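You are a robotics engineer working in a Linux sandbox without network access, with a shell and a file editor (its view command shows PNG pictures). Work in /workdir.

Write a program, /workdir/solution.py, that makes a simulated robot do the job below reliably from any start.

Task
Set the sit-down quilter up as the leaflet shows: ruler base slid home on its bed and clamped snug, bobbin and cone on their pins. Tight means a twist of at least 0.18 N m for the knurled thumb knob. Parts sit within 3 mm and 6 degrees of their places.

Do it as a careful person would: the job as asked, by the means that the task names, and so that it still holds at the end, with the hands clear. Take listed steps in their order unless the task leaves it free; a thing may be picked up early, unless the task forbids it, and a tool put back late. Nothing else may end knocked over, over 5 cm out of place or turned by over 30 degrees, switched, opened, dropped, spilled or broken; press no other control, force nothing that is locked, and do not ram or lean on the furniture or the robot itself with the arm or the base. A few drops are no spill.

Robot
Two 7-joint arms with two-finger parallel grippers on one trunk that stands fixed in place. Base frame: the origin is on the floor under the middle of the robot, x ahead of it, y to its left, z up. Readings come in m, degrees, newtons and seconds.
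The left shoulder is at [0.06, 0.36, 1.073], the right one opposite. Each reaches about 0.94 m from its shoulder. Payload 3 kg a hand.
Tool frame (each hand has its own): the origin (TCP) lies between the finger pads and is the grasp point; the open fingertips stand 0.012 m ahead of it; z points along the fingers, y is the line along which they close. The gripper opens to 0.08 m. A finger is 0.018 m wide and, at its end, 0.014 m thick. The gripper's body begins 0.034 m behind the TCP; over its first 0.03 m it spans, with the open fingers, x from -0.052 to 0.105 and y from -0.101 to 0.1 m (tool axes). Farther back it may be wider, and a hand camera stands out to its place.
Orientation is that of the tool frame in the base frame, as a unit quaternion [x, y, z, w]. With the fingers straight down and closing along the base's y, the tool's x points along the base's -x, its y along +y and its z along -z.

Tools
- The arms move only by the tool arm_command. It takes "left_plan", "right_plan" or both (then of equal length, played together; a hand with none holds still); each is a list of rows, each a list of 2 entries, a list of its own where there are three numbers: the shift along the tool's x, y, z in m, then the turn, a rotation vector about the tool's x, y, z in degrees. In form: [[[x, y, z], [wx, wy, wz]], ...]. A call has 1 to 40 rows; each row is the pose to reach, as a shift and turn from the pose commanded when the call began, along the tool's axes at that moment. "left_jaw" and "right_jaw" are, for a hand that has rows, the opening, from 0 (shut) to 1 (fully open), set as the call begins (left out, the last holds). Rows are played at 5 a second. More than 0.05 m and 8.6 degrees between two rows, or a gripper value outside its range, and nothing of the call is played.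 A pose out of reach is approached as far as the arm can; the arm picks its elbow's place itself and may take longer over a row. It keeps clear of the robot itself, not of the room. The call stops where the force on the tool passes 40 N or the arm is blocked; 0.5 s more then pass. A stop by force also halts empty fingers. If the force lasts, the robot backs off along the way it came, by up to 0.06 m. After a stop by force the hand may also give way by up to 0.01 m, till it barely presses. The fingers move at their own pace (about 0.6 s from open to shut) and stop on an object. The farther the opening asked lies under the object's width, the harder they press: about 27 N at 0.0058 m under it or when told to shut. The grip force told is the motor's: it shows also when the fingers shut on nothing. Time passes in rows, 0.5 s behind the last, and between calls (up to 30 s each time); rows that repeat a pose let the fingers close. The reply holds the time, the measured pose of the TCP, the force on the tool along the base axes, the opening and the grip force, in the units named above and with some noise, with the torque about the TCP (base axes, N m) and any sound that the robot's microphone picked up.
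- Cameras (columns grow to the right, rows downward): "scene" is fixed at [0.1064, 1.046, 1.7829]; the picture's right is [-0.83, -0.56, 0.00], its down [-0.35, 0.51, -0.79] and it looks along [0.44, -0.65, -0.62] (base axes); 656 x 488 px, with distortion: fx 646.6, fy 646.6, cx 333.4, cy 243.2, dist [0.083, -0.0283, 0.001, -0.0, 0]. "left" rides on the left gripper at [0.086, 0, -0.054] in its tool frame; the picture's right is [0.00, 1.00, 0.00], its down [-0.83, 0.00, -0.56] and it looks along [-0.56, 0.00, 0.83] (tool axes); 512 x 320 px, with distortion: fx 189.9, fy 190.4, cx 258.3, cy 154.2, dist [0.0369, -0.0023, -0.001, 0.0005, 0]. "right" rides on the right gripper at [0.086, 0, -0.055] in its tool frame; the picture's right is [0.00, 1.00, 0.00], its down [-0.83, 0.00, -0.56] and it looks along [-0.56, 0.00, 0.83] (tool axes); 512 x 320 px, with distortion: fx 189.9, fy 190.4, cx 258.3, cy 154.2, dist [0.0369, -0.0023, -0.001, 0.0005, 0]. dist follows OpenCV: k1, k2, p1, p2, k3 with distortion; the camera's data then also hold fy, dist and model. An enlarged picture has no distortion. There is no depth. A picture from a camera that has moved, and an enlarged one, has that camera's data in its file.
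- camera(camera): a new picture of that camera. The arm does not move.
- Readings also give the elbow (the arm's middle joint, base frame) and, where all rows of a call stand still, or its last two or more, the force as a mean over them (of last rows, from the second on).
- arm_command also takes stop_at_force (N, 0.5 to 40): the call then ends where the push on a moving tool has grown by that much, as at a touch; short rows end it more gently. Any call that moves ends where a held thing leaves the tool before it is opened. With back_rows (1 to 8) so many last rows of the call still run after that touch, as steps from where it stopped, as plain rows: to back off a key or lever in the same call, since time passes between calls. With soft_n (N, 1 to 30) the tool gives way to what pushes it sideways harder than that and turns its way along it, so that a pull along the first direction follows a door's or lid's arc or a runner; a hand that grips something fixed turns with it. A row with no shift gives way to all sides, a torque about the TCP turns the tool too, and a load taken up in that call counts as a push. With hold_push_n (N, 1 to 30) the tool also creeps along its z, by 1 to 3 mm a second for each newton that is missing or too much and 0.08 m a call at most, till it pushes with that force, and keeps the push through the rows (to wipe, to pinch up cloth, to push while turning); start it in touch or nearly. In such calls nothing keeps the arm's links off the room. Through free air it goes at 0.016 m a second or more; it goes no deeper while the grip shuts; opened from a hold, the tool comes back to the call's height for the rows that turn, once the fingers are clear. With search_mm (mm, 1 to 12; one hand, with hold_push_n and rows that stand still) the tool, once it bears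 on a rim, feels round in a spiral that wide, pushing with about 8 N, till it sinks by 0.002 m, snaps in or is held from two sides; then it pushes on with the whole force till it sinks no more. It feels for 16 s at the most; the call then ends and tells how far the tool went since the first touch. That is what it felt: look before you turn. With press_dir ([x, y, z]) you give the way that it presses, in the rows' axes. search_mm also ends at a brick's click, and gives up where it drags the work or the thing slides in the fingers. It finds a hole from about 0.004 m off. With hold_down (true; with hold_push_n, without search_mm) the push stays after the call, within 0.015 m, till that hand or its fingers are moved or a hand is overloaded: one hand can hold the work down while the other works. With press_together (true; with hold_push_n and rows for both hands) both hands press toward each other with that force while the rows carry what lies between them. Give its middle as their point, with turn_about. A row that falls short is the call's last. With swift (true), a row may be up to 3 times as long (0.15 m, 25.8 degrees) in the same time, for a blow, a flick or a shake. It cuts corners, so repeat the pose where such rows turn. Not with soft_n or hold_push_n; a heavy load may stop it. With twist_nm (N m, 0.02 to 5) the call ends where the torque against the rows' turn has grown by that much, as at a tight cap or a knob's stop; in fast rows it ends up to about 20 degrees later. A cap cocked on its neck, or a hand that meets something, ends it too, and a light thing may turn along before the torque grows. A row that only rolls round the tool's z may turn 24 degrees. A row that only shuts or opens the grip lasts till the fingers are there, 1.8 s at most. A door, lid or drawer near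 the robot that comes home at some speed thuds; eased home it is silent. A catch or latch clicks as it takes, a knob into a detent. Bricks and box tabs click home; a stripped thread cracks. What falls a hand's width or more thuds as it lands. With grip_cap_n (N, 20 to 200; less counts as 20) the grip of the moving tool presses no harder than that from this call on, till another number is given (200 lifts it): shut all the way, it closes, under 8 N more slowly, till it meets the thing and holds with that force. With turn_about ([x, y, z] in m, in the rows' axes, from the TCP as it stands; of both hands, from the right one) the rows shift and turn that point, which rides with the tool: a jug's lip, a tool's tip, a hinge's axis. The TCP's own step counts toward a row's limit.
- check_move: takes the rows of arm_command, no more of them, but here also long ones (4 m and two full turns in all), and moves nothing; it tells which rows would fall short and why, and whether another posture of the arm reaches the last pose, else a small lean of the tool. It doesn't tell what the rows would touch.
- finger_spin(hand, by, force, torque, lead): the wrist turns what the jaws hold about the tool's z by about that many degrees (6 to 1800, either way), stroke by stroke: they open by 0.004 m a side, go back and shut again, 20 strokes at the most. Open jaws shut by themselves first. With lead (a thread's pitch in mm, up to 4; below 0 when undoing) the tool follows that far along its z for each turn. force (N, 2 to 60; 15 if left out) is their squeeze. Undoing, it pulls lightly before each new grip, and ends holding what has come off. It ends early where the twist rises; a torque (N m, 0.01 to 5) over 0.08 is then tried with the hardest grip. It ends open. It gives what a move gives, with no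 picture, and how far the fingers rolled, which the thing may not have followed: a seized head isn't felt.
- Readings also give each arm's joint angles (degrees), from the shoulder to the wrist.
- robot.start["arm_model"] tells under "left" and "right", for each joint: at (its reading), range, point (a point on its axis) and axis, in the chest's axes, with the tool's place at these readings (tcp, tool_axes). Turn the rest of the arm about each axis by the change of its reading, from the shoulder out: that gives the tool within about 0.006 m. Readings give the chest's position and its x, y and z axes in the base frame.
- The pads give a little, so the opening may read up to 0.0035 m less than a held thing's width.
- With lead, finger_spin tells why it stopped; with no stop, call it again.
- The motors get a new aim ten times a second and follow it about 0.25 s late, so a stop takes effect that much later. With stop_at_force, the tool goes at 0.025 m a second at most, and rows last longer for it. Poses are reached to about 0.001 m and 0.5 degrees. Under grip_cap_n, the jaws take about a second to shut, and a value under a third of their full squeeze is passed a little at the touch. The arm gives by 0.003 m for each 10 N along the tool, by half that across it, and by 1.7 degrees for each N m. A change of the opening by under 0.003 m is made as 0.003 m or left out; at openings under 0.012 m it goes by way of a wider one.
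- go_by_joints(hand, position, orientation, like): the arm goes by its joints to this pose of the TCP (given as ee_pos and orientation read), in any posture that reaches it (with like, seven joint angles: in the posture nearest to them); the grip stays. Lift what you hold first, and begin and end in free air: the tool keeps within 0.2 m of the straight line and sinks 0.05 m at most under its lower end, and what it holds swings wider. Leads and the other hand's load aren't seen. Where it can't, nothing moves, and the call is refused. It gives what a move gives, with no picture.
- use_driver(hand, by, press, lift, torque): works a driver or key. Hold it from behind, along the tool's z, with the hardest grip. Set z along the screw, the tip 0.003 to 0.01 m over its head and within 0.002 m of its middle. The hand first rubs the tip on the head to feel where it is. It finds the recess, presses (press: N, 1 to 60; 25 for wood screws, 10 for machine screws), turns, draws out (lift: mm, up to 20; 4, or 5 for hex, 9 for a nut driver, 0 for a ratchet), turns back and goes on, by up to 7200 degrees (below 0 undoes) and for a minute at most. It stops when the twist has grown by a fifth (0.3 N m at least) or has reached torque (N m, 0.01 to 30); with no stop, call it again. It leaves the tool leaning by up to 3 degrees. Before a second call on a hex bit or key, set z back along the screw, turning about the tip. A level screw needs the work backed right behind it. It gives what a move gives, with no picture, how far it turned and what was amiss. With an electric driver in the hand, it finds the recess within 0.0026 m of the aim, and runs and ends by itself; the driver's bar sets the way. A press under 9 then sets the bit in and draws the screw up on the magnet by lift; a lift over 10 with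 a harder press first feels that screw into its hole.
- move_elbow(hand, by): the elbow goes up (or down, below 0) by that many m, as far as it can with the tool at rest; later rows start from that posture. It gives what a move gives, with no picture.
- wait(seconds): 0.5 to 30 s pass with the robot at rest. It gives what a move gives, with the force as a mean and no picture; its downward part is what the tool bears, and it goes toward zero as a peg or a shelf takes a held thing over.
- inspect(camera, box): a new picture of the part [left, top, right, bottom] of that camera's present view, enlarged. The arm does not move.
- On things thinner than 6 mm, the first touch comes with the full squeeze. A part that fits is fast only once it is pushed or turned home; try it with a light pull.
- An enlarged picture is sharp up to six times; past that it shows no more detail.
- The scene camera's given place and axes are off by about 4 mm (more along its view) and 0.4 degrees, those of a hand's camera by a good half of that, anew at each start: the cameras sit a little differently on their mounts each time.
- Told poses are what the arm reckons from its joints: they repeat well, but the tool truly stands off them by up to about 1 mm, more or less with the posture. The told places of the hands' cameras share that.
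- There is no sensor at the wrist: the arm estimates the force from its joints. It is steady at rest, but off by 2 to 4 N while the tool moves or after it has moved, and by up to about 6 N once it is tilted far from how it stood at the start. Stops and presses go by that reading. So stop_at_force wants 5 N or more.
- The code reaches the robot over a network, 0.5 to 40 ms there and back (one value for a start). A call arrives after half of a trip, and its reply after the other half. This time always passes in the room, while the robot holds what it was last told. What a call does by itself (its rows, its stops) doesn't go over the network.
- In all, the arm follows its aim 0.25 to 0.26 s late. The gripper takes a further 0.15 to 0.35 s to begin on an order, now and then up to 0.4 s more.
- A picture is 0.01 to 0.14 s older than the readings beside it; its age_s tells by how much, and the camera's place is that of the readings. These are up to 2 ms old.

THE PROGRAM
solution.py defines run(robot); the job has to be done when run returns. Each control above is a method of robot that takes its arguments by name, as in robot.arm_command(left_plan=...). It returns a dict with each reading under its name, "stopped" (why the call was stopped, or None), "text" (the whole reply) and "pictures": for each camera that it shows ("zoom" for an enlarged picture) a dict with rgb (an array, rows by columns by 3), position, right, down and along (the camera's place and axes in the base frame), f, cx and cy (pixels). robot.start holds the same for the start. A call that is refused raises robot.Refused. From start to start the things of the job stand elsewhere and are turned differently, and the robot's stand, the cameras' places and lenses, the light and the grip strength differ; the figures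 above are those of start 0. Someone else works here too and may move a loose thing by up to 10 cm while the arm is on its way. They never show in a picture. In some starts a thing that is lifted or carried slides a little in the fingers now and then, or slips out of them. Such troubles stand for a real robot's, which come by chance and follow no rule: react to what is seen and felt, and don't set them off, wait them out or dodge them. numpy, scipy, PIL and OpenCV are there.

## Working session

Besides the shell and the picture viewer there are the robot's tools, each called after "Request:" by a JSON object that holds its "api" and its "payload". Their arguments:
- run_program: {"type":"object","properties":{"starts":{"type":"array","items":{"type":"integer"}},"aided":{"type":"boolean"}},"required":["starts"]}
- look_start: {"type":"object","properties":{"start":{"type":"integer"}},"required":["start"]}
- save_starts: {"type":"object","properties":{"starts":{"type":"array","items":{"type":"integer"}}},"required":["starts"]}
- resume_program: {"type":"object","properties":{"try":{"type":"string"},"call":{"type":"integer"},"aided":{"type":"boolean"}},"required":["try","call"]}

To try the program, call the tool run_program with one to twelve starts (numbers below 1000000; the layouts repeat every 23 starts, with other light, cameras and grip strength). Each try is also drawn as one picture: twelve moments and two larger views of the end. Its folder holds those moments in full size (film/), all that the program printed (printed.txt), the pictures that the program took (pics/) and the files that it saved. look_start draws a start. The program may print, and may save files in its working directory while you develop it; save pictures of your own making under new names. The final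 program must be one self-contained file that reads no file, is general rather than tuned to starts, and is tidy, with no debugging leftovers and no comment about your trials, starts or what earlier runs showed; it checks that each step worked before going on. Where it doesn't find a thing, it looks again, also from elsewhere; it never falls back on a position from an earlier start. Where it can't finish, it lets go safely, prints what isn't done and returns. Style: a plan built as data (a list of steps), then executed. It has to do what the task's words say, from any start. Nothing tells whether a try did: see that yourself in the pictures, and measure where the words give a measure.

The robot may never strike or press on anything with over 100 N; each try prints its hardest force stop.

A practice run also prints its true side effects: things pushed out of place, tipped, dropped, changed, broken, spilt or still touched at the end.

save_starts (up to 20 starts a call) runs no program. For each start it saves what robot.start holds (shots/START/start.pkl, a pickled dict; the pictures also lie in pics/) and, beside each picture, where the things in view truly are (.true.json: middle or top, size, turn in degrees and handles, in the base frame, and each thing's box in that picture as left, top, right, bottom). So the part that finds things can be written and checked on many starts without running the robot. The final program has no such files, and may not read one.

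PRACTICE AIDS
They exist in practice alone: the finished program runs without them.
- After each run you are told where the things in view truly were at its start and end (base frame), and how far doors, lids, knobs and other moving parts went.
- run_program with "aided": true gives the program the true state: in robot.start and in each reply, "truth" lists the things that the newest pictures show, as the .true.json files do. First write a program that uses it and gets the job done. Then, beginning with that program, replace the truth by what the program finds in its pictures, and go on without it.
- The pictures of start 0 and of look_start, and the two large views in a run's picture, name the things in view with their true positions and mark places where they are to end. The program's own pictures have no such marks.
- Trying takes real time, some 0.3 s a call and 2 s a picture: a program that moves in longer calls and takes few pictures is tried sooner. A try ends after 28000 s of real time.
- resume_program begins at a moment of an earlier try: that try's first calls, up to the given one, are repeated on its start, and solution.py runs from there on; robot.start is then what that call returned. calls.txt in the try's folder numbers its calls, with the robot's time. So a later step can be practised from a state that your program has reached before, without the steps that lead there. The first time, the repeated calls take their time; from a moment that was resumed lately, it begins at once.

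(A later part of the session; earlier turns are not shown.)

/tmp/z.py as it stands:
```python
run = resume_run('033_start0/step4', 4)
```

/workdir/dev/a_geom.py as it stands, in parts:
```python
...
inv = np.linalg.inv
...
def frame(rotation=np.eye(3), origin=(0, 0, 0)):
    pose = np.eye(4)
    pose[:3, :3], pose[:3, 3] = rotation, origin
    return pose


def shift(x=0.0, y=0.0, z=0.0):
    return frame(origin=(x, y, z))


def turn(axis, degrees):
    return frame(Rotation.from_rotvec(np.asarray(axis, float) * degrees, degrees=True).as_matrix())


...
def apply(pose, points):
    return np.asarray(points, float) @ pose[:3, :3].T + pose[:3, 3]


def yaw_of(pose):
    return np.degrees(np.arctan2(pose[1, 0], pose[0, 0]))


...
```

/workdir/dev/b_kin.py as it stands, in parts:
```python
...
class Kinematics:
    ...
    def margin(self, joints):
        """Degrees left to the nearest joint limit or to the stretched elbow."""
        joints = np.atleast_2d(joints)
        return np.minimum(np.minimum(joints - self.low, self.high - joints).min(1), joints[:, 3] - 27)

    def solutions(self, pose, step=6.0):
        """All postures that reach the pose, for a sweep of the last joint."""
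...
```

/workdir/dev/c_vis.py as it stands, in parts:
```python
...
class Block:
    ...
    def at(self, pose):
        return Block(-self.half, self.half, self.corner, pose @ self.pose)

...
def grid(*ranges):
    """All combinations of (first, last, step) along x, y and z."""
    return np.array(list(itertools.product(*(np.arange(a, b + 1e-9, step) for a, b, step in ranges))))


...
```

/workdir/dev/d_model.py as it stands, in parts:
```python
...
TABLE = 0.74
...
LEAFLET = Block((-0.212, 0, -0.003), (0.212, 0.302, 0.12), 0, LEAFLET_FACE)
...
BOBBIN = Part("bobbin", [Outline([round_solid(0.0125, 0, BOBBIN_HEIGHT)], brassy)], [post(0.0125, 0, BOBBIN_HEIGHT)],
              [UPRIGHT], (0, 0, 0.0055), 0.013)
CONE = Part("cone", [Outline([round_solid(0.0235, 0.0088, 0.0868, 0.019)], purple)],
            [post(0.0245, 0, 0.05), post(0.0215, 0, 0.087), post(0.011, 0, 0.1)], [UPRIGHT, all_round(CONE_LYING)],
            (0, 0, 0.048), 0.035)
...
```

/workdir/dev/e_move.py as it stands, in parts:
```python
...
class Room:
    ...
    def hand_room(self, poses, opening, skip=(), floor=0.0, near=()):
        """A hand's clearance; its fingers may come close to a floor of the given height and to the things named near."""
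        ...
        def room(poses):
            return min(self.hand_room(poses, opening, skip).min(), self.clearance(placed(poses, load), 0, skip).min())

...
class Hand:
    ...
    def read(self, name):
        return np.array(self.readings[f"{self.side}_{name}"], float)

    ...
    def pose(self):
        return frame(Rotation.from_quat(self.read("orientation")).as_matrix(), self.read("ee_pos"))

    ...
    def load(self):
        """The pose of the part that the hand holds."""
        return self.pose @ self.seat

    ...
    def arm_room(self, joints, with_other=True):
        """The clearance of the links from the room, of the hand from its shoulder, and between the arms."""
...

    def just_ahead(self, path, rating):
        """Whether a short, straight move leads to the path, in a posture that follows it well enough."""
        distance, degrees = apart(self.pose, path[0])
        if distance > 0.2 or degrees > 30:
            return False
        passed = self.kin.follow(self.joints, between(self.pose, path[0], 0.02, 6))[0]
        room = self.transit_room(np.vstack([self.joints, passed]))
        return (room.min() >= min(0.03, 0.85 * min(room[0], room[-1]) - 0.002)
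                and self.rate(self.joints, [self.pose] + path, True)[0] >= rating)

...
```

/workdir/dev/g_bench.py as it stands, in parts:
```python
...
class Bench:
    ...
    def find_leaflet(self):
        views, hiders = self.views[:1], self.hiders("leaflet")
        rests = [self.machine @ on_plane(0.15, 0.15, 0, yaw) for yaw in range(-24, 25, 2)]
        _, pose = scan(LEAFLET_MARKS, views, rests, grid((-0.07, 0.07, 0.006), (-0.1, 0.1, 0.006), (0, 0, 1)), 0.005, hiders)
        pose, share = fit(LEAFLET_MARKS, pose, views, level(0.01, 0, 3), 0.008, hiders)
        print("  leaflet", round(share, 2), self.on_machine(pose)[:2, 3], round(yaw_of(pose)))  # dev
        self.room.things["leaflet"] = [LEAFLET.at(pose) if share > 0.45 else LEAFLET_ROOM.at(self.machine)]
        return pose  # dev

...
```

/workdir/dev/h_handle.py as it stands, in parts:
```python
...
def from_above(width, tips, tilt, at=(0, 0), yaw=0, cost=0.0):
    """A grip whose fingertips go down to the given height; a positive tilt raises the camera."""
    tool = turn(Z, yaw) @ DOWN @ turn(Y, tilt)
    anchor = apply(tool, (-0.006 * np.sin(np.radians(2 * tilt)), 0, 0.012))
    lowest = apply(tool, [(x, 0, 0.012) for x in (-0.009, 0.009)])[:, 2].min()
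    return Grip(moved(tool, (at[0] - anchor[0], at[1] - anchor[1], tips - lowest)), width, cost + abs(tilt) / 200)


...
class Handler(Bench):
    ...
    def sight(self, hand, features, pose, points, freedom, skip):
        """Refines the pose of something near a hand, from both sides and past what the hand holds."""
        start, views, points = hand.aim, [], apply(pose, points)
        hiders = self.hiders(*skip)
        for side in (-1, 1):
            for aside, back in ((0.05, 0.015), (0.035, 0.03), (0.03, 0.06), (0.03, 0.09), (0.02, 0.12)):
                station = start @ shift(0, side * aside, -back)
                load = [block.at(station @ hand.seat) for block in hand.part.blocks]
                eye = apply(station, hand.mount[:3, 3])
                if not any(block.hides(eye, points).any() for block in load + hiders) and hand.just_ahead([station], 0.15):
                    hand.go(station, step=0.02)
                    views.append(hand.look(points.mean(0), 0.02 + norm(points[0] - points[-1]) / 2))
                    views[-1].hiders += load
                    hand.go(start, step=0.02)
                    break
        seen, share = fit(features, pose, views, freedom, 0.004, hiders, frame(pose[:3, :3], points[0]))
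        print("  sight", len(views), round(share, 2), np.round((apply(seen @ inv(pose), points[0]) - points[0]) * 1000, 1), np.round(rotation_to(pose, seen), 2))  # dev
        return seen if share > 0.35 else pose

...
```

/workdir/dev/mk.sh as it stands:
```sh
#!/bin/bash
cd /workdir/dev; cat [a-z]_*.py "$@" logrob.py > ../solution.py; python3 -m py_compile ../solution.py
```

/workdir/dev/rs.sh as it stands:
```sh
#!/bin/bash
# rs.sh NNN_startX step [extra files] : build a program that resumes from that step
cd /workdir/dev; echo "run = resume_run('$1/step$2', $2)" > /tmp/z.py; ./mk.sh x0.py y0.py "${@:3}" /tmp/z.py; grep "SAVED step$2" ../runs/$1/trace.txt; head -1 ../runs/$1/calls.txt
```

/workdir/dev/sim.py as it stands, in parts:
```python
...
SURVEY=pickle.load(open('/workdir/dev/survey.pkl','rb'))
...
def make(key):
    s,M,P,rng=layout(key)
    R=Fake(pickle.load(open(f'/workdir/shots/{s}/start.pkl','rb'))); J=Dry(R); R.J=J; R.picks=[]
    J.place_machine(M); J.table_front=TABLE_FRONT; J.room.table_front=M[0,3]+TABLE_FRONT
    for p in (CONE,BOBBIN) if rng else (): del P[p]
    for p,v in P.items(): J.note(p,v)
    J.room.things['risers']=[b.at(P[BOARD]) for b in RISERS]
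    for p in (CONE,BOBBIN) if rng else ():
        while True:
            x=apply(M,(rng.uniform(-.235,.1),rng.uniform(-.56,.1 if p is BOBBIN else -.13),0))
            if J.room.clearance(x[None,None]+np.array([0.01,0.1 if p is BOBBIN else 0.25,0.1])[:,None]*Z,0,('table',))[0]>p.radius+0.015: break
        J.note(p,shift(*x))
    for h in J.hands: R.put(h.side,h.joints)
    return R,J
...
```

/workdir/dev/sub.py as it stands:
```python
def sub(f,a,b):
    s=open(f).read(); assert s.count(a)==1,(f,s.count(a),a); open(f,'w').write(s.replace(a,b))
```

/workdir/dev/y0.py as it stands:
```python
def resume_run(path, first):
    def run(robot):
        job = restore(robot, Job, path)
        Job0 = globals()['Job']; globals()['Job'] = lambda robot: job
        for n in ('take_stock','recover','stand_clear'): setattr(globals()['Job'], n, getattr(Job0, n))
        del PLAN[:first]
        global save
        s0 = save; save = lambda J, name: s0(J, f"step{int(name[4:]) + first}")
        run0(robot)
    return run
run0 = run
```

```bash
cd /workdir/dev; cat g.py logrob.py devlib.py t40.py sub.py; ls ../runs | tail -8; ls ../shots; ls ../shots/0; cat ../shots/0/pics/*scene*.true.json 2>/dev/null | head -60
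```

```text
import os,sys,glob,json
exec(''.join(open(f).read() for f in sorted(glob.glob('/workdir/dev/[a-z]_*.py'))))
import devlib as D, lib0
from scipy.optimize import least_squares
G=globals()
DM=shift(0.00063,-0.00029,0.00205)@turn(vec(0.16,0.322,-0.048),1)
def V4(run,i,dm=DM):
    f=glob.glob('/workdir/runs/%03d_start0/pics/%03d_*.png'%(run,i))[0][:-4]
    p=lib0.load(f); return View(p,camera_pose(p)@dm)
def VL(L,i,dm=DM):
    p=L[i][2]['pictures']['zoom']; return View(p,camera_pose(p)@dm)
def tri(obs):
    M=np.zeros((3,3)); b=np.zeros(3)
    for v,u in obs:
        d=unit(v.rays(u)); Q=np.eye(3)-np.outer(d,d); M+=Q; b+=Q@v.eye
    return np.linalg.solve(M,b)
def wire(view,solids,pose,im=None,k=1,col=(255,0,0)):
    im=cv2.resize(view.rgb.astype(np.uint8),None,fx=k,fy=k,interpolation=cv2.INTER_CUBIC) if im is None else im
    for s in solids:
        u=np.clip((view.project(apply(pose,s))+.5)*k-.5,-3000,3000)
        for ring in u: cv2.polylines(im,[np.round(ring*8).astype(np.int32)],True,col,1,cv2.LINE_AA,3)
        if len(s[0])<=8:
            for a,b in zip(*u): cv2.line(im,tuple(np.round(a*8).astype(int)),tuple(np.round(b*8).astype(int)),col,1,cv2.LINE_AA,3)
    return im
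from scipy.spatial import cKDTree
def bundle(make,p0,views,reaches=(8,5,3,2.5,2.5),fixed=(),sig=3):
    names=[k for k in p0 if k not in fixed]; p=dict(p0)
    for reach in reaches:
        obs=[]
        F,pose=make(p)
        for vi,v in enumerate(views):
            for fi,f in enumerate(F):
                pts,n=visible_edges(f,pose,v,4,())
                if len(pts)<3: continue
                u=v.project(apply(pose,pts)); e,c=find_edges(v,f.tint,u,n,reach); obs.append((vi,fi,u,n,e,c))
        def off(q):
            F,pose=make(q); out=[]
            for vi,fi,u,n,e,c in obs:
                pts,m=F[fi].edges(pose,views[vi],1); w=views[vi].project(apply(pose,pts))
                j=cKDTree(np.c_[w,m*10]).query(np.c_[u,n*10])[1]; out.append(np.sum((w[j]-u)*m[j],1))
            return np.concatenate(out)
        o0=off(p); J=np.array([np.clip((off({**p,k:p[k]+0.1})-o0)/0.1,-15,15) for k in names]).T
        e=np.concatenate([o[4] for o in obs]); c=np.concatenate([o[5] for o in obs]); d=np.zeros(len(names))
        for tol in (1,.5,.3,.25,.25):
            w=c/(1+((e-J@d)/(tol*reach))**2)**2/reach**2
            H=J.T*w@J+np.eye(len(names))/sig**2
            d=np.linalg.solve(H,J.T@(w*e)-np.array([p[k]-p0[k] for k in names])/sig**2)
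        for k,x in zip(names,d): p[k]+=x
    print('share',np.mean(c*(abs(e-J@d)<1.3)).round(2),' '.join(f'{k}={p[k]:.2f}±{s:.2f}' for k,s in zip(names,np.sqrt(np.diag(inv(H))))))
    return p
def along_x(s): return s[...,[2,0,1]]
def along_y(s): return s[...,[1,2,0]]
def mm(*a): return np.array(a,float)/1000
def dots(views,F,pose,cols=3,k=1,name='a',hiders=()):
    ims=[]
    for v in views:
        im=cv2.resize(v.rgb.astype(np.uint8),None,fx=k,fy=k,interpolation=cv2.INTER_CUBIC)
        for f in F:
            p,n=visible_edges(f,pose,v,5/k,hiders)
            for u in (v.project(apply(pose,p))+.5)*k-.5: cv2.circle(im,tuple(np.round(u*8).astype(int)),6,(255,0,0),-1,cv2.LINE_AA,3)
        ims.append(im)
    D.show(ims,cols,name)
import pickle,types
def fake(s):
    S=pickle.load(open('/workdir/dev/survey.pkl','rb'))[s]
    rb=types.SimpleNamespace(start=pickle.load(open(f'/workdir/shots/{s}/start.pkl','rb')))
    room=Room(); rd=dict(rb.start); L=Hand(rb,'left',room,rd); R=Hand(rb,'right',room,rd); L.other=R; R.other=L
    M=on_plane(*S['M'][:2,3],TABLE,yaw_of(S['M']))
    room.things['table']=[b.at(M) for b in (TABLE_TOP,TABLE_FRAME,*REGULATOR)]
    room.things['machine']=[b.at(M) for b in MACHINE_BLOCKS+PINS]
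    return S,M,room,L,R
exec(open('/workdir/dev/x0.py').read())
def revive(path,cls=None):
    d=glob.glob('/workdir/runs/'+path.split('/')[0]+'_*')[0]; L=D.readlog(d)
    S=pickle.load(open(d+'/'+path.split('/')[1]+'.pkl','rb'))
    return L,lambda n:restore(types.SimpleNamespace(start=state_at(L,n)),cls or Job,d.split('/')[-1]+'/'+path.split('/')[1])
def state_at(L,n):
    s={}
    for _,_,r in L[:n+1]: s.update(r)
    return s
def view_at(J,L,n):
    h=getattr(J,L[n][1]['camera']); old=dict(h.readings); h.readings.update(state_at(L,n))
    h.call=lambda *a,**k:L[n][2]; v=h.picture([0,0,1,1]); del h.call; h.readings.update(old); return v


# ---- development harness
import pickle as _pk
class _Log:
    def __init__(s,robot):
        s._r=robot; s.start=robot.start; s.Refused=robot.Refused; s._f=open('log.pkl','wb'); _pk.dump(('start',{},robot.start),s._f); s._f.flush(); s.n=0
    def __getattr__(s,name):
        fn=getattr(s._r,name)
        def call(**k):
            s.n+=1
            try: r=fn(**k)
            except s.Refused as e:
                print(f'[{s.n}] {name} REFUSED {e}'); raise
            _pk.dump((name,k,dict(r)),s._f); s._f.flush()
            if name not in('inspect','camera','check_move'):
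                for h in ('left','right'):
                    if h+'_plan' in k or k.get('hand')==h or (name=='wait' and h=='left'):
                        o={a:(round(b,3) if isinstance(b,float) else b) for a,b in k.items() if not a.endswith('_plan') and a not in('position','orientation','like','hand','press_dir')}
                        print(f"[{s.n}] {name[:3]} {h[0]}{len(k.get(h+'_plan',[]))} t{r['t']:.0f} {r[h+'_ee_pos']} F{r.get(h+'_mean force',r[h+'_force'])} M{r[h+'_wrist_torque']} g{r[h+'_finger_gap']}/{r[h+'_grasp_force']} q{[round(x) for x in r[h+'_joint angles']]} {o or ''} {'STOP '+str(r['stopped']) if r['stopped'] else ''}".replace(', ',','))
                extra=[l for l in r['text'].split('\n') if not l.startswith(('t:','left_','right_','chest')) and 'joints allow a turn' not in l]
                if extra: print('      ',extra)
            return r
        return call
_run=run
def run(robot):
    np.set_printoptions(precision=4,suppress=True,linewidth=160)
    import contextlib,traceback,time
    t0=time.process_time()
    with open('trace.txt','w',buffering=1) as f, contextlib.redirect_stdout(f):
        try: _run(_Log(robot))
        except Exception: traceback.print_exc(file=f)
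    print('cpu %.0f'%(time.process_time()-t0), open('trace.txt').read().strip().split('\n')[-1][:200])
import pickle,glob,numpy as np
def readlog(d):
    if isinstance(d,int): d=sorted(glob.glob('/workdir/runs/%03d_*'%d))[0]
    out=[]
    with open(d+'/log.pkl','rb') as f:
        while True:
            try: out.append(pickle.load(f))
            except EOFError: return out
def grid(ims,cols,name='a'):
    from PIL import Image
    h=max(i.shape[0] for i in ims); w=max(i.shape[1] for i in ims)
    M=np.zeros((h*((len(ims)+cols-1)//cols),w*cols,3),np.uint8)
    for k,i in enumerate(ims): M[h*(k//cols):h*(k//cols)+i.shape[0],w*(k%cols):w*(k%cols)+i.shape[1]]=i if i.ndim==3 else i[...,None]
    Image.fromarray(M).save('/workdir/pics/%s.png'%name)
np.set_printoptions(precision=4,suppress=True,linewidth=160)
import cv2
def draw(G,view,features,pose,hiders=(),k=1,im=None):
    im=cv2.resize(view.rgb.astype(np.uint8),None,fx=k,fy=k,interpolation=cv2.INTER_CUBIC) if im is None else im
    for f in features:
        p,n=G['visible_edges'](f,pose,view,4,hiders)
        for u in (view.project(G['apply'](pose,p))+0.5)*k-0.5:
            im[int(round(u[1])),int(round(u[0]))]=(255,0,0)
            if k>1: im[int(round(u[1]))+1,int(round(u[0]))]=(255,0,0)
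    return im
def toolpose(G,r,h): return G['frame'](G['Rotation'].from_quat(r[h+'_orientation']).as_matrix(),r[h+'_ee_pos'])

show=grid
src=open('/workdir/dev/sim.py').read().split("if __name__")[0]; exec(src)
for key in sys.argv[1:]:
  R,J=make(key); print('layout',key)
  for nol in (0,1):
    if nol: J.room.things['furnishings']=J.room.things['furnishings'][1:]
    for t,g in zip(TILTS,CARRY_GRIPS[BOBBIN]):
        P=J.pick_paths(BOBBIN,g)
        res=[(round(min(h.posture_for(p)[0],1)-c,2),round(c,2),h.side[0],np.round(p[1][:3,2],2).tolist(),np.round(p[1][:3,0],2).tolist()) for c,p in P for h in J.hands if h.posture_for(p)[0]>0]
        print(' noleaflet' if nol else ' ',t,len(P),len(res),sorted(res)[-1:] )
def sub(f,a,b):
    s=open(f).read(); assert s.count(a)==1,(f,s.count(a),a); open(f,'w').write(s.replace(a,b))
029_start0
030_start0
031_start0
032_start0
033_start0
034_start0
035_start0
036_start0
0
1
10
11
2
3
4
5
6
7
8
9
pics
start.pkl
{"time_s": 0.0, "things": [{"name": "slotted ruler base", "centre": [0.759, 0.491, 0.783], "size": [0.23, 0.087, 0.186], "yaw": 82.0, "tilt": 90, "foot_top_z": [0.74, 0.827], "box": [144, 339, 287, 455]}, {"name": "clamp jaw", "centre": [0.649, 0.255, 0.761], "size": [0.052, 0.076, 0.01], "yaw": -62.0, "tilt": 0, "foot_top_z": [0.756, 0.766], "box": [312, 326, 350, 350]}, {"name": "thrust washer", "centre": [0.68, 0.195, 0.758], "size": [0.022, 0.021, 0.005], "yaw": -62.0, "tilt": 0, "foot_top_z": [0.756, 0.761], "box": [329, 313, 340, 321]}, {"name": "brass bobbin", "centre": [0.618, 0.018, 0.745], "size": [0.025, 0.025, 0.011], "yaw": -83.0, "tilt": 0, "foot_top_z": [0.74, 0.751], "box": [392, 283, 404, 293]}, {"name": "quilting thread cone", "centre": [0.682, -0.239, 0.79], "size": [0.049, 0.049, 0.1], "yaw": 164.0, "tilt": 0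, "foot_top_z": [0.74, 0.84], "box": [418, 222, 435, 234]}, {"name": "knurled thumb knob", "centre": [0.704, 0.149, 0.772], "size": [0.028, 0.028, 0.049], "yaw": -62.0, "tilt": 180, "foot_top_z": [0.748, 0.797], "box": [331, 286, 344, 308]}]}
```

View /workdir/start0/pics/000_scene.png

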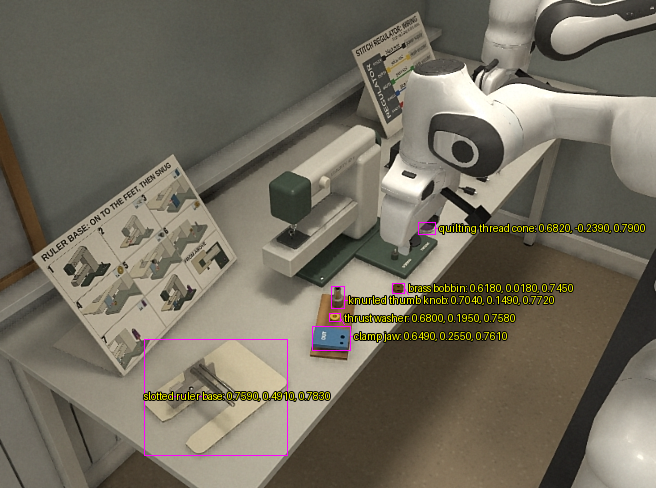

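```bash
cd /workdir/dev; export OMP_NUM_THREADS=1; python3 - <<'P'
from sub import sub
sub('sim.py',"    for p in (CONE,BOBBIN) if rng else (): del P[p]\n","    J.room.things['leaflet']=[LEAFLET.at(M@SURVEY[s]['leaflet'])]\n    for p in (CONE,BOBBIN) if rng else (): del P[p]\n")
sub('g_bench.py',"grid((-0.07, 0.07, 0.006), (-0.1, 0.1, 0.006), (0, 0, 1)), 0.005, hiders)","grid((-0.09, 0.06, 0.006), (-0.1, 0.12, 0.006), (0, 0, 1)), 0.005, hiders)")
sub('g_bench.py',"for yaw in range(-24, 25, 2)]","for yaw in range(-26, 27, 2)]")
sub('e_move.py',"room.min() >= min(0.03, 0.85 * min(room[0], room[-1]) - 0.002)\n","room.min() >= min(0.03, 0.85 * min(room[0], max(room[-1], least)) - 0.002)\n")
sub('e_move.py',"def just_ahead(self, path, rating):","def just_ahead(self, path, rating, least=0.0):")
P
python3 - <<'P'
import pickle,numpy as np
exec(open('/workdir/dev/g.py').read())
S=pickle.load(open('/workdir/dev/survey.pkl','rb'))
for s in range(12):
    M=S[s]['M']; T=S[s]['T']; L=S[s]['leaflet']
    f=lambda k: np.round(apply(inv(M),T[k]['centre'])[:2]*1000).astype(int).tolist()
    print(s,np.round(M[:2,3],3),'leaf',np.round(L[:2,3],3),round(yaw_of(L)),{k:f(k) for k in T})
P
```

```text
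0 [0.831 0.206] leaf [0.151 0.152] 9 {'base': [-72, 285], 'jaw': [-182, 48], 'washer': [-151, -12], 'bobbin': [-212, -189], 'cone': [-148, -446], 'knob': [-126, -57]}
1 [0.78  0.111] leaf [0.17  0.198] 11 {'base': [-24, 234], 'jaw': [-118, 31], 'washer': [-144, -31], 'bobbin': [-228, -199], 'cone': [-134, -458], 'knob': [-164, -79], 'board': [-139, -20]}
2 [0.779 0.109] leaf [0.156 0.101] 19 {'base': [-80, 268], 'jaw': [-163, -42], 'washer': [-166, -109], 'bobbin': [-57, 94], 'cone': [28, -557], 'knob': [-169, -160]}
3 [0.781 0.106] leaf [0.173 0.209] -7 {'base': [-20, 289], 'jaw': [-176, 52], 'washer': [-155, -11], 'bobbin': [73, -53], 'cone': [-163, -188], 'knob': [-139, -61]}
4 [0.782 0.107] leaf [0.146 0.171] -9 {'base': [-87, 267], 'jaw': [-97, 10], 'washer': [-103, -57], 'bobbin': [-48, 97], 'cone': [-194, -498], 'knob': [-108, -109]}
5 [0.779 0.309] leaf [0.114 0.124] 3 {'base': [-79, 276], 'jaw': [-155, 12], 'washer': [-175, -52], 'bobbin': [-187, -189], 'cone': [59, -461], 'knob': [-191, -102]}
6 [0.78  0.109] leaf [0.149 0.183] -4 {'base': [-36, 252], 'jaw': [-126, 9], 'washer': [-127, -58], 'bobbin': [-76, -184], 'cone': [14, -493], 'knob': [-128, -110]}
7 [0.778 0.106] leaf [0.132 0.191] 12 {'base': [-59, 241], 'jaw': [-198, 12], 'washer': [-198, -55], 'bobbin': [-77, -58], 'cone': [-184, -198], 'knob': [-198, -107]}
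8 [0.881 0.056] leaf [0.094 0.229] 0 {'base': [-42, 266], 'jaw': [-145, 0], 'washer': [-171, -62], 'bobbin': [-93, -206], 'cone': [-92, -516], 'knob': [-192, -110]}
9 [0.78  0.005] leaf [0.159 0.144] -9 {'base': [-109, 238], 'jaw': [-188, 55], 'washer': [-188, -12], 'bobbin': [-96, -111], 'cone': [-161, -147], 'knob': [-187, -64]}
10 [0.783 0.157] leaf [0.135 0.089] 14 {'base': [-110, 259], 'jaw': [-115, 57], 'washer': [-113, -10], 'bobbin': [79, -377], 'cone': [-93, -198], 'knob': [-110, -62]}
11 [0.781 0.107] leaf [0.158 0.186] -5 {'base': [-14, 262], 'jaw': [-119, -18], 'washer': [-116, -85], 'bobbin': [98, 41], 'cone': [-41, -477], 'knob': [-114, -137]}
```

```bash
cd /workdir/dev; export OMP_NUM_THREADS=1; sed -i 's/hand.just_ahead(\[station\], 0.15)/hand.just_ahead([station], 0.15, 0.015)/' h_handle.py; cat > t44.py <<'P'
src=open('/workdir/dev/sim.py').read().split("if __name__")[0]; exec(src)
for key in sys.argv[1:]:
  R,J=make(key); print('layout',key)
  P=J.poses[BOBBIN]
  for lat in (0,10,-10,20,-20,35,-35):
    out=[]
    for t in range(-50,66,5):
        g=from_above(0.025,0.0012+0.02*abs(np.sin(np.radians(lat))),t)
        poses=[P@turn(Z,a)@shift(*g.pose[:3,3])@turn(X,lat)@frame(g.pose[:3,:3]) for a in range(0,360,5)]
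        rooms=J.room.hand_room(poses,0.036,(BOBBIN.name,),TABLE)
        for a,p,r in zip(range(0,360,5),poses,rooms):
            if r<0.002: continue
            for h in J.hands:
                q=h.kin.solutions(p,4)
                if len(q):
                    m=h.kin.margin(q); ar=h.arm_room(q,False); k=np.argmax(np.minimum(m/15,ar/0.03))
                    v=min(m[k]/15,ar[k]/.03,r/0.014)
                    if v>0: out.append((round(v,2),h.side[0],t,a,round(r*1000),round(m[k]),round(ar[k]*1000),np.round(p[:3,2],2).tolist()))
    print(' lat',lat,len(out)); [print('   ',o) for o in sorted(out)[::-1][:4]]
P
(python3 t44.py 3 > /tmp/a.txt & python3 t44.py 10 11 > /tmp/b.txt; wait); cat /tmp/a.txt /tmp/b.txt | sed 's/np.float64//g'
```

```text
layout 3
 lat 0 0
 lat 10 0
 lat -10 0
 lat 20 0
 lat -20 0
 lat 35 0
 lat -35 0
layout 10
 lat 0 0
 lat 10 0
 lat -10 0
 lat 20 0
 lat -20 0
 lat 35 0
 lat -35 0
layout 11
 lat 0 22
    ((0.79), 'l', 45, 130, 11, 18, 30, [0.45, -0.54, -0.71])
    ((0.79), 'l', 45, 125, 11, 22, 40, [0.41, -0.58, -0.71])
    ((0.78), 'l', 40, 125, 11, 14, 29, [0.37, -0.53, -0.77])
    ((0.67), 'l', 45, 135, 10, 10, 24, [0.5, -0.5, -0.71])
 lat 10 0
 lat -10 0
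 lat 20 0
 lat -20 0
 lat 35 0
 lat -35 0
```

```bash
cd /workdir/dev; export OMP_NUM_THREADS=1; cat > t44.py <<'P'
src=open('/workdir/dev/sim.py').read().split("if __name__")[0]; exec(src)
for key in sys.argv[1:]:
  R,J=make(key); print('layout',key)
  P=J.poses[BOBBIN]
  for t in (-60,-45,-30,-15,0,15,30,45,60,70):
        g=from_above(0.025,0.0012,t)
        A=range(0,360,15)
        poses=[P@turn(Z,a)@g.pose for a in A]
        rooms=J.room.hand_room(poses,0.033,(BOBBIN.name,),TABLE)
        print('%3d H'%t,' '.join('%3d'%max(-99,r*1000) for r in rooms))
        for h in J.hands:
            row=[]
            for p in poses:
                q=h.kin.solutions(p,4)
                row.append('%3d'%(1000*h.arm_room(q,False).max()) if len(q) else '  .')
            if set(row)!={'  .'}: print('    '+h.side[0],' '.join(row))
P
python3 t44.py 3 10
```

```text
layout 3
-60 H -28 -33 -40 -40 -40 -40 -28 -28 -28 -28 -28 -28 -29 -34 -37 -29 -28 -28 -28 -28 -28 -28 -34 -32
    l  -2  -8 -24   .   .   .   .   .   .   .   .   .   .   .   .   .   .   .   .  30  19  10 -12  -7
    r -18   .   . -49   .   .   .   .   .   .   .   .   .   .   .   .   .   .   .   .   .   .   .   .
-45 H -55 -58 -69 -69 -62 -45 -40 -32 -25 -25 -25 -25 -25 -25 -27 -25 -25 -25 -25 -25 -29 -45 -47 -58
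    l -33 -38 -48   .   .   .   .   .   .   .   .   .   .   .   .   .   .   .   .  10   9 -11 -37 -37
-30 H -58 -57 -51 -47 -46 -45 -41 -39 -27 -13   2   2   2  -3 -28 -12  -5 -19 -21 -34 -45 -47 -52 -57
    l -40 -44   .   .   .   .   .   .   .   .   .   .   .   .   .   .   .   .   .   . -12 -19 -20 -35
-15 H -34 -34 -34 -34 -34 -34 -34 -31 -30 -29  -9   0   0   0 -12 -12 -22 -32 -34 -34 -34 -34 -34 -34
  0 H -19 -19 -19 -28 -31 -31 -31 -31 -31 -30 -27  -9  -9  -9 -19 -28 -31 -31 -31 -31 -31 -30 -27 -19
 15 H -29 -29 -29 -29 -22 -32 -34 -34 -34 -34 -34 -34 -34 -34 -34 -34 -34 -34 -34 -31 -30 -29 -29 -29
 30 H -34 -32 -27 -20 -10 -19 -21 -34 -45 -47 -52 -57 -58 -57 -51 -47 -46 -45 -41 -39 -27 -20 -28 -32
    l   .   .   .   .   .   .   .   . -22 -19 -20 -35 -40 -44   .   .   .   .   .   .   .   .   .   .
 45 H  -4 -10  -5   0  -3  -5  -4 -10 -29 -45 -47 -58 -55 -58 -69 -69 -62 -45 -40 -32 -14   0  -5  -3
    l   .   .   .   .   .   .   .  10   5 -11 -37 -37 -33 -38 -48   .   .   .   .   .   .   .   .   .
 60 H -29 -34 -37 -29 -23 -17 -10  -7  -7 -18 -34 -32 -28 -33 -40 -40 -40 -40 -18  -7  -7  -7 -13 -21
    l   .   .   .   .   .   .   .  30  19  10 -12  -7  -2  -8 -24   .   .   .   .   .   .   .   .   .
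    r   .   .   .   .   .   .   .   .   .   .   .   . -18   .   . -49   .   .   .   .   .   .   .   .
 70 H -38 -38 -57 -43 -37 -25 -19 -19 -19 -19 -22 -22 -23 -22 -22 -19 -19 -19 -19 -19 -19 -19 -19 -30
    l   .   .   .   .   .   .   .  26  26  12   4   9 -19   1 -33   .   .   .   .   .   .   .   .   .
    r   .   .   .   .   .   .   .   .   .   .   .   . -48   .   . -28   .   .   .   .   .   .   .   .
layout 10
-60 H -64 -63 -58 -41 -28 -28 -28 -28 -28 -28 -28 -28 -28 -28 -28 -28 -32 -52 -62 -64 -62 -63 -65 -58
    r -14   1  32  29  29  16   .   .   .   .   .   .   .   .   .   .   .   .   .   . -69 -53 -34 -19
-45 H -62 -66 -65 -50 -26 -25 -25 -25 -25 -25 -25 -25 -25 -25 -25 -25 -38 -56 -63 -65 -69 -77 -80 -70
    r -45 -14  16  34  24  20   .   .   .   .   .   .   .   .   .   .   .   .   .   . -48 -62 -61 -49
-30 H -61 -66 -66 -60 -38 -16 -11 -11  -9  -6  -2   2   2   2  -5 -26 -45 -60 -63 -63 -63 -62 -74 -64
    r -48 -30  -3  14  -1 -12   .   .   .   .   .   .   .   .   .   .   .   .   .   . -72 -78 -89 -71
-15 H -46 -40 -51 -61 -50 -29 -11 -11 -10  -7  -5  -6  -5  -6 -17 -36 -52 -61 -54 -49 -36 -52 -56 -47
    r -65 -49 -33 -25 -38 -54   .   .   .   .   .   .   .   .   .   .   .   .   .   . -79 -65 -70 -65
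  0 H -21 -11 -29 -46 -59 -43 -31 -19 -11 -13 -18 -19 -20 -11 -29 -46 -59 -43 -31 -19 -33 -52 -66 -45
 15 H -21  -3 -17 -36 -52 -61 -54 -49 -36 -37 -43 -47 -46 -40 -51 -61 -50 -29 -11 -11 -24 -38 -50 -40
    r   .   .   .   .   .   .   .   . -79 -65 -70 -65 -65 -49 -33 -25 -65 -59   .   .   .   .   .   .
 30 H -22 -10  -5 -26 -45 -60 -63 -63 -63 -62 -74 -64 -61 -66 -66 -60 -38 -16 -11 -11 -11 -21 -28 -32
    r   .   .   .   .   .   .   .   . -72 -78 -89 -71 -48 -30  -3  14 -36 -12   .   .   .   .   .   .
 45 H  -4  -3  -1 -17 -38 -56 -63 -65 -69 -77 -80 -70 -62 -66 -65 -50 -26 -11 -11 -10  -8  -5  -2  -4
    r   .   .   .   .   .   .   .   . -48 -62 -61 -49 -45 -14  16  34  12  20   .   .   .   .   .   .
 60 H  -7  -7  -7  -8 -32 -52 -62 -64 -62 -63 -65 -58 -64 -63 -58 -41 -16 -11 -11  -9  -7  -7  -7  -7
    r   .   .   .   .   .   .   .   . -69 -53 -34 -19 -14   1  32  29  29  16   .   .   .   .   .   .
 70 H -19 -19 -19 -19 -29 -47 -52 -58 -61 -63 -63 -63 -58 -56 -52 -37 -19 -19 -19 -19 -19 -19 -19 -19
    r   .   .   .   .   .   .   .   . -44 -49 -23 -13 -21   .  26  26  -4 -19   .   .   .   .   .   .
```

```bash
cd /workdir/dev; ./rs.sh 036_start0 8; grep -n "SAVED" ../runs/036_start0/trace.txt; sed -n '490,497p' ../runs/036_start0/calls.txt | cut -c1-200
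```

```text
SAVED step8 at call 351
1 2.1 s arm_command
2:SAVED step4 at call 0
87:SAVED step5 at call 64
162:SAVED step6 at call 129
229:SAVED step7 at call 182
460:SAVED step8 at call 351
490 894.5 s arm_command
491 897.0 s arm_command
492 897.0 s inspect
493 897.1 s inspect
494 900.2 s go_by_joints
495 901.8 s go_by_joints
496 903.4 s go_by_joints
497 905.1 s arm_command
```

Request:
{"api": "resume_program", "payload": {"try": "036_start0", "call": 493}}

```text
start 0: the program ran to its end; ended at 983 s after 64 calls; force stops 4, the hardest at 92 N; side effects: none; picture: runs/037_start0/film.png
truly, at the start (base frame, m): slotted ruler base middle [0.759, 0.491, 0.783], turned 82.0 degrees; clamp jaw middle [0.649, 0.255, 0.761], turned -62.0 degrees; thrust washer middle [0.68, 0.195, 0.758], turned -62.0 degrees; brass bobbin middle [0.618, 0.018, 0.745], turned -83.0 degrees; quilting thread cone middle [0.682, -0.239, 0.79], turned 164.0 degrees; knurled thumb knob middle [0.704, 0.149, 0.772], turned -62.0 degrees
truly, at the end (base frame, m): slotted ruler base middle [0.842, 0.157, 0.842], turned -91.0 degrees; clamp jaw middle [0.784, 0.127, 0.836], turned -91.0 degrees; thrust washer middle [0.776, 0.128, 0.811], turned 89.0 degrees; brass bobbin middle [0.675, -0.059, 0.779], turned -84.0 degrees; quilting thread cone middle [0.68, -0.145, 0.812], turned 161.0 degrees; knurled thumb knob middle [0.749, 0.128, 0.812], turned -91.0 degrees; black plug middle [0.658, -0.542, 0.747], turned 90.0 degrees; black plug middle [0.658, -0.458, 0.747], turned 90.0 degrees
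cpu 5 The quilter is set up.
```

```bash
cd /workdir/dev; cut -c1-230 ../runs/037_start0/trace.txt
```

```text
STEP put the bobbin on its pin
SAVED step8 at call 0
plan bobbin right 0.17 1 5 [[0.0, -0.0, -1.0], [-0.0, -0.0, -1.0]]
[1] go_ l0 t900 [0.6485,0.0753,0.885] F[0.8,-1.4,-3.2] M[0.24,-0.45,0.12] g0.0361/0.1 q[22,41,23,105,-95,84,-110]  
       ['stops so far: 4, the hardest at 92 N']
[2] go_ l0 t902 [0.6326,0.3041,0.9875] F[-0.3,0.6,-2.4] M[0.21,-0.02,0.09] g0.0361/0.0 q[11,19,12,114,-65,80,-80]  
       ['stops so far: 4, the hardest at 92 N']
[3] go_ l0 t903 [0.5411,0.4522,1.0669] F[-0.1,1.3,-1.7] M[0.05,0.13,0.27] g0.0361/0.0 q[-2,-3,3,124,-34,75,-49]  
       ['stops so far: 4, the hardest at 92 N']
[4] go_ l0 t905 [0.4498,0.5195,1.1398] F[1.0,0.7,-0.8] M[-0.07,0.02,0.14] g0.0361/0.1 q[-12,-25,-9,134,-4,71,-19]  
       ['stops so far: 4, the hardest at 92 N']
[5] arm l3 t907 [0.4497,0.5195,1.1398] F[0.92,0.74,-0.68] M[-0.08,0.02,0.15] g0.0801/0.0 q[-12,-25,-9,134,-4,71,-19] {'left_jaw': 1.0} 
       ['stops so far: 4, the hardest at 92 N']
[6] go_ r0 t909 [0.5873,-0.3788,1.0739] F[0.7,-0.2,0.0] M[-0.03,0.03,0.0] g0.0801/0.1 q[14,-3,-17,122,2,62,22]  
       ['stops so far: 4, the hardest at 92 N']
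[7] go_ r0 t910 [0.6526,-0.1839,0.9651] F[0.2,-0.4,0.1] M[-0.08,0.07,-0.12] g0.0801/0.1 q[33,20,-18,109,10,53,60]  
       ['stops so far: 4, the hardest at 92 N']
[8] go_ r0 t912 [0.6178,0.0173,0.8231] F[-0.4,-1.0,-0.1] M[-0.04,-0.09,0.06] g0.0801/0.0 q[52,43,-20,97,20,44,98]  
       ['stops so far: 4, the hardest at 92 N']
[9] arm r3 t913 [0.6178,0.0171,0.8231] F[0.36,-0.42,0.0] M[-0.05,-0.03,0.01] g0.0429/0.1 q[52,43,-20,97,20,44,98] {'right_jaw': 0.537} 
       ['stops so far: 4, the hardest at 92 N']
  close bobbin 0.98 1.0 [0.     0.0006 0.0002]
[11] arm r4 t915 [0.618,0.0179,0.7846] F[0.37,0.45,0.82] M[-0.2,-0.06,0.0] g0.0429/0.0 q[51,47,-19,96,21,41,97]  
       ['stops so far: 4, the hardest at 92 N']
  close bobbin 0.92 1.0 [ 0.0001 -0.0001 -0.0002]
[13] arm r6 t917 [0.6177,0.0178,0.7535] F[1.27,0.25,0.8] M[-0.08,0.09,-0.04] g0.0429/0.0 q[50,50,-17,94,22,39,96] {'stop_at_force': 12} 
       ['stops so far: 4, the hardest at 92 N']
[14] arm r6 t919 [0.6177,0.0178,0.7535] F[1.34,0.32,0.89] M[-0.05,0.1,-0.04] g0.0242/26.8 q[50,50,-17,94,22,39,96] {'right_jaw': 0.0} 
       ['stops so far: 4, the hardest at 92 N']
[15] arm r8 t921 [0.6183,0.0177,0.7929] F[1.19,0.33,-0.74] M[-0.26,0.16,0.04] g0.0242/26.7 q[51,46,-19,96,20,42,97]  
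       ['stops so far: 4, the hardest at 92 N']
  hold bobbin 0.62 [ 0.  -0.1  0. ] [0. 0. 0.] 1.00 [-0.2 -0.1  0. ] [0.1 1.4 0. ]
[17] go_ r0 t922 [0.6178,0.0179,0.8184] F[1.0,0.1,-0.3] M[-0.05,-0.05,-0.04] g0.0242/27.3 q[52,43,-20,97,19,44,98]  
       ['stops so far: 4, the hardest at 92 N']
[18] go_ r0 t923 [0.6462,-0.0211,0.8179] F[-0.3,1.4,0.0] M[-0.18,-0.05,0.08] g0.0242/27.0 q[50,44,-22,96,22,45,92]  
       ['stops so far: 4, the hardest at 92 N']
[19] go_ r0 t924 [0.6745,-0.061,0.8188] F[0.3,0.8,-0.1] M[-0.19,-0.07,0.02] g0.0242/26.9 q[47,46,-24,94,24,46,87]  
       ['stops so far: 4, the hardest at 92 N']
[20] arm r3 t925 [0.6743,-0.061,0.8186] F[0.35,0.89,-0.12] M[-0.26,-0.01,0.01] g0.0242/26.7 q[47,46,-24,94,24,46,87]  
       ['stops so far: 4, the hardest at 92 N']
  hold bobbin 0.98 [ 0.  -0.1  0.1] [ 0.  0. -0.] 0.99 [ 1.4 -0.1 -0.5] [ 0.1 -1.6 -0. ]
[22] arm r5 t927 [0.6264,-0.0736,0.8336] F[1.18,0.86,-0.86] M[-0.17,0.05,-0.03] g0.0242/26.9 q[51,37,-26,107,23,41,87]  
       ['stops so far: 4, the hardest at 92 N']
[24] arm r5 t928 [0.6743,-0.061,0.8181] F[0.21,-0.05,-0.62] M[-0.17,-0.12,0.01] g0.0242/26.7 q[47,46,-24,94,24,46,87]  
       ['stops so far: 4, the hardest at 92 N']
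  sight 1 0.8 [0.6 0.2 0.4] [-0. -0. -0.]
  hold bobbin 0.99 [-0.2  0.  -0.3] [ 0. -0. -0.] 0.99 [-0.1  0.1 -0.4] [ 0.  -0.1 -0. ]
[26] arm r4 t930 [0.6749,-0.06,0.808] F[0.48,0.53,-0.18] M[-0.15,-0.14,0.12] g0.0242/27.1 q[47,47,-24,94,23,45,88]  
       ['stops so far: 4, the hardest at 92 N']
[27] arm r13 t933 [0.6753,-0.06,0.7876] F[-0.08,0.92,2.44] M[-0.12,-0.1,0.13] g0.0242/27.5 q[46,49,-23,92,24,44,88] {'stop_at_force': 8} 
       ['stops so far: 4, the hardest at 92 N']
   lowered [ 0.1105 -0.1839  0.8866]
[28] arm r6 t935 [0.675,-0.0601,0.7861] F[0.65,0.59,0.63] M[-0.21,0.07,0.11] g0.0363/0.1 q[46,50,-23,92,24,44,88] {'right_jaw': 0.452} 
       ['stops so far: 4, the hardest at 92 N']
[29] arm r6 t936 [0.6752,-0.0593,0.8261] F[0.81,0.46,-1.21] M[-0.17,0.03,-0.04] g0.0363/0.1 q[48,45,-25,94,22,47,89]  
       ['stops so far: 4, the hardest at 92 N']
  confirm bobbin 0.78 1.0 [0.2 0.5 0.5] [-0.3  0.9 -0.1]
STEP put the cone on its pin
SAVED step9 at call 30
plan cone right 0.08 1 5 [[0.0, -0.0, -1.0], [-0.0, -0.0, -1.0]]
[31] go_ r0 t939 [0.6145,-0.0587,0.9054] F[0.9,1.9,-0.7] M[-0.26,0.06,-0.04] g0.0363/0.0 q[55,29,-29,108,17,48,93]  
       ['stops so far: 4, the hardest at 92 N']
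[32] go_ r0 t941 [0.6429,-0.2287,0.8725] F[-0.4,1.0,0.3] M[-0.19,-0.12,0.03] g0.0363/0.2 q[63,48,-59,104,42,67,57]  
       ['stops so far: 4, the hardest at 92 N']
[33] go_ r0 t942 [0.6822,-0.2396,0.9912] F[0.6,-0.2,-0.9] M[-0.16,0.08,-0.12] g0.0363/0.0 q[74,67,-90,100,68,86,19]  
       ['stops so far: 4, the hardest at 92 N']
[34] go_ r0 t943 [0.6817,-0.2396,0.9107] F[-0.1,-0.2,0.4] M[-0.02,0.01,0.13] g0.0363/0.0 q[73,71,-83,103,73,80,18]  
       ['stops so far: 4, the hardest at 92 N']
[35] arm r3 t944 [0.6817,-0.2396,0.9107] F[0.49,-0.14,0.53] M[-0.08,0.03,0.1] g0.0394/0.1 q[73,71,-83,103,73,80,18] {'right_jaw': 0.495} 
       ['stops so far: 4, the hardest at 92 N']
  close cone 0.89 0.88 [0.0001 0.0005 0.0001]
[37] arm r4 t946 [0.682,-0.2394,0.8718] F[1.01,0.57,-0.65] M[-0.25,-0.04,0.04] g0.0394/0.1 q[72,73,-79,103,75,76,17]  
       ['stops so far: 4, the hardest at 92 N']
  close cone 0.89 0.85 [ 0.      0.0001 -0.0002]
[39] arm r6 t948 [0.682,-0.2396,0.8405] F[0.95,-0.48,0.6] M[-0.06,0.06,0.16] g0.0394/0.1 q[71,75,-77,103,78,74,17] {'stop_at_force': 12} 
       ['stops so far: 4, the hardest at 92 N']
[40] arm r6 t950 [0.682,-0.2396,0.8405] F[0.62,-0.03,0.55] M[-0.15,-0.03,0.18] g0.0202/27.1 q[71,75,-77,103,78,74,17] {'right_jaw': 0.0} 
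       ['stops so far: 4, the hardest at 92 N']
[41] arm r8 t952 [0.6818,-0.2396,0.8804] F[-0.01,0.17,-2.52] M[-0.09,0.02,-0.08] g0.0202/27.2 q[72,73,-80,103,75,77,17]  
       ['stops so far: 4, the hardest at 92 N']
  hold cone 0.90 [0. 0. 0.] [-0.  0.  0.] 0.93 [-0.   0.   0.6] [-0.  -0.2 -0. ]
[43] go_ r0 t953 [0.6816,-0.2394,0.9365] F[0.2,-0.7,-2.2] M[-0.01,0.05,0.08] g0.0202/27.0 q[73,66,-82,102,68,78,19]  
       ['stops so far: 4, the hardest at 92 N']
[44] go_ r0 t954 [0.6807,-0.1925,0.937] F[0.9,-0.4,-1.1] M[-0.26,-0.02,-0.03] g0.0202/27.3 q[75,63,-79,100,65,76,25]  
       ['stops so far: 4, the hardest at 92 N']
[45] go_ r0 t955 [0.6804,-0.1462,0.937] F[1.3,0.2,-2.6] M[-0.08,-0.02,-0.03] g0.0202/27.1 q[76,62,-77,97,62,75,31]  
       ['stops so far: 4, the hardest at 92 N']
[46] go_ r0 t956 [0.6801,-0.1463,0.937] F[0.9,-0.2,-2.4] M[-0.05,-0.11,0.0] g0.0202/26.8 q[76,61,-77,97,62,75,31]  
       ['stops so far: 4, the hardest at 92 N']
[47] arm r3 t957 [0.6801,-0.1463,0.9369] F[1.03,-0.15,-2.3] M[-0.05,-0.1,0.0] g0.0202/27.3 q[76,61,-77,97,62,75,31]  
       ['stops so far: 4, the hardest at 92 N']
  hold cone 0.94 [0.1 0.1 0. ] [-0.  0.  0.] 0.93 [0.1 0.1 0.2] [ 0. -0.  0.]
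[49] arm r5 t958 [0.6447,-0.1815,0.9515] F[1.24,-0.06,-0.98] M[-0.09,0.13,-0.16] g0.0202/27.0 q[82,58,-81,108,60,73,26]  
       ['stops so far: 4, the hardest at 92 N']
[51] arm r5 t960 [0.6795,-0.1461,0.9369] F[0.94,-0.36,-1.57] M[0.02,0.06,-0.03] g0.02/26.2 q[76,61,-76,97,62,75,31]  
       ['stops so far: 4, the hardest at 92 N']
[52] arm r6 t962 [0.701,-0.1246,0.9974] F[0.63,0.27,-1.04] M[-0.07,0.11,-0.08] g0.02/26.8 q[72,60,-78,87,59,82,36]  
       ['stops so far: 4, the hardest at 92 N']
[54] arm r6 t963 [0.6795,-0.1462,0.9366] F[0.46,0.16,-1.15] M[-0.09,0.02,-0.07] g0.02/26.6 q[76,61,-76,97,62,75,31]  
       ['stops so far: 4, the hardest at 92 N']
  sight 2 0.99 [ 0.2  0.3 -0.3] [-0.  0. -0.]
  hold cone 0.91 [-0.1 -0.  -0. ] [ 0.  -0.1 -0. ] 0.94 [-0.1 -0.  -0.6] [ 0.   0.1 -0. ]
[56] arm r4 t965 [0.6807,-0.1455,0.9258] F[0.36,0.06,-1.28] M[0.04,-0.14,0.0] g0.02/27.1 q[75,62,-75,97,63,74,31]  
       ['stops so far: 4, the hardest at 92 N']
[57] arm r35 t972 [0.6803,-0.1455,0.8622] F[1.35,-0.35,1.08] M[-0.01,0.01,0.17] g0.02/26.8 q[74,65,-70,98,67,69,29] {'stop_at_force': 8} 
       ['stops so far: 4, the hardest at 92 N']
   lowered [ 0.1201 -0.0485  0.3297]
[58] arm r6 t974 [0.6804,-0.1454,0.8615] F[1.36,0.04,0.95] M[-0.05,0.06,0.1] g0.0319/0.0 q[73,66,-70,98,67,69,29] {'right_jaw': 0.402} 
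       ['stops so far: 4, the hardest at 92 N']
[59] arm r6 t976 [0.6805,-0.1458,0.901] F[0.54,-0.47,-1.24] M[-0.07,0.05,-0.06] g0.0319/0.1 q[75,63,-74,98,64,72,30]  
       ['stops so far: 4, the hardest at 92 N']
  confirm cone 0.89 0.86 [ 0.  -0.1  0.5] [-0.  -0.1 -0.3]
STEP take the hands clear
SAVED step10 at call 60
[61] go_ r0 t977 [0.654,-0.2903,1.025] F[1.3,1.6,-1.4] M[-0.21,0.13,-0.06] g0.0319/0.1 q[80,55,-90,110,53,73,3]  
       ['stops so far: 4, the hardest at 92 N']
[62] go_ r0 t979 [0.5707,-0.4208,1.1112] F[1.6,-0.2,-1.8] M[-0.13,0.04,-0.1] g0.0319/0.1 q[84,52,-109,120,45,79,-25]  
       ['stops so far: 4, the hardest at 92 N']
[63] go_ r0 t981 [0.4501,-0.5191,1.1399] F[1.7,0.3,-0.4] M[-0.06,0.09,-0.02] g0.0319/0.2 q[87,49,-126,131,38,85,-55]  
       ['stops so far: 4, the hardest at 92 N']
[64] arm r3 t983 [0.4496,-0.52,1.1398] F[1.23,-0.05,-0.32] M[-0.15,0.09,0.05] g0.0801/0.0 q[87,49,-126,131,38,85,-55] {'right_jaw': 1.0} 
       ['stops so far: 4, the hardest at 92 N']
The quilter is set up.
```

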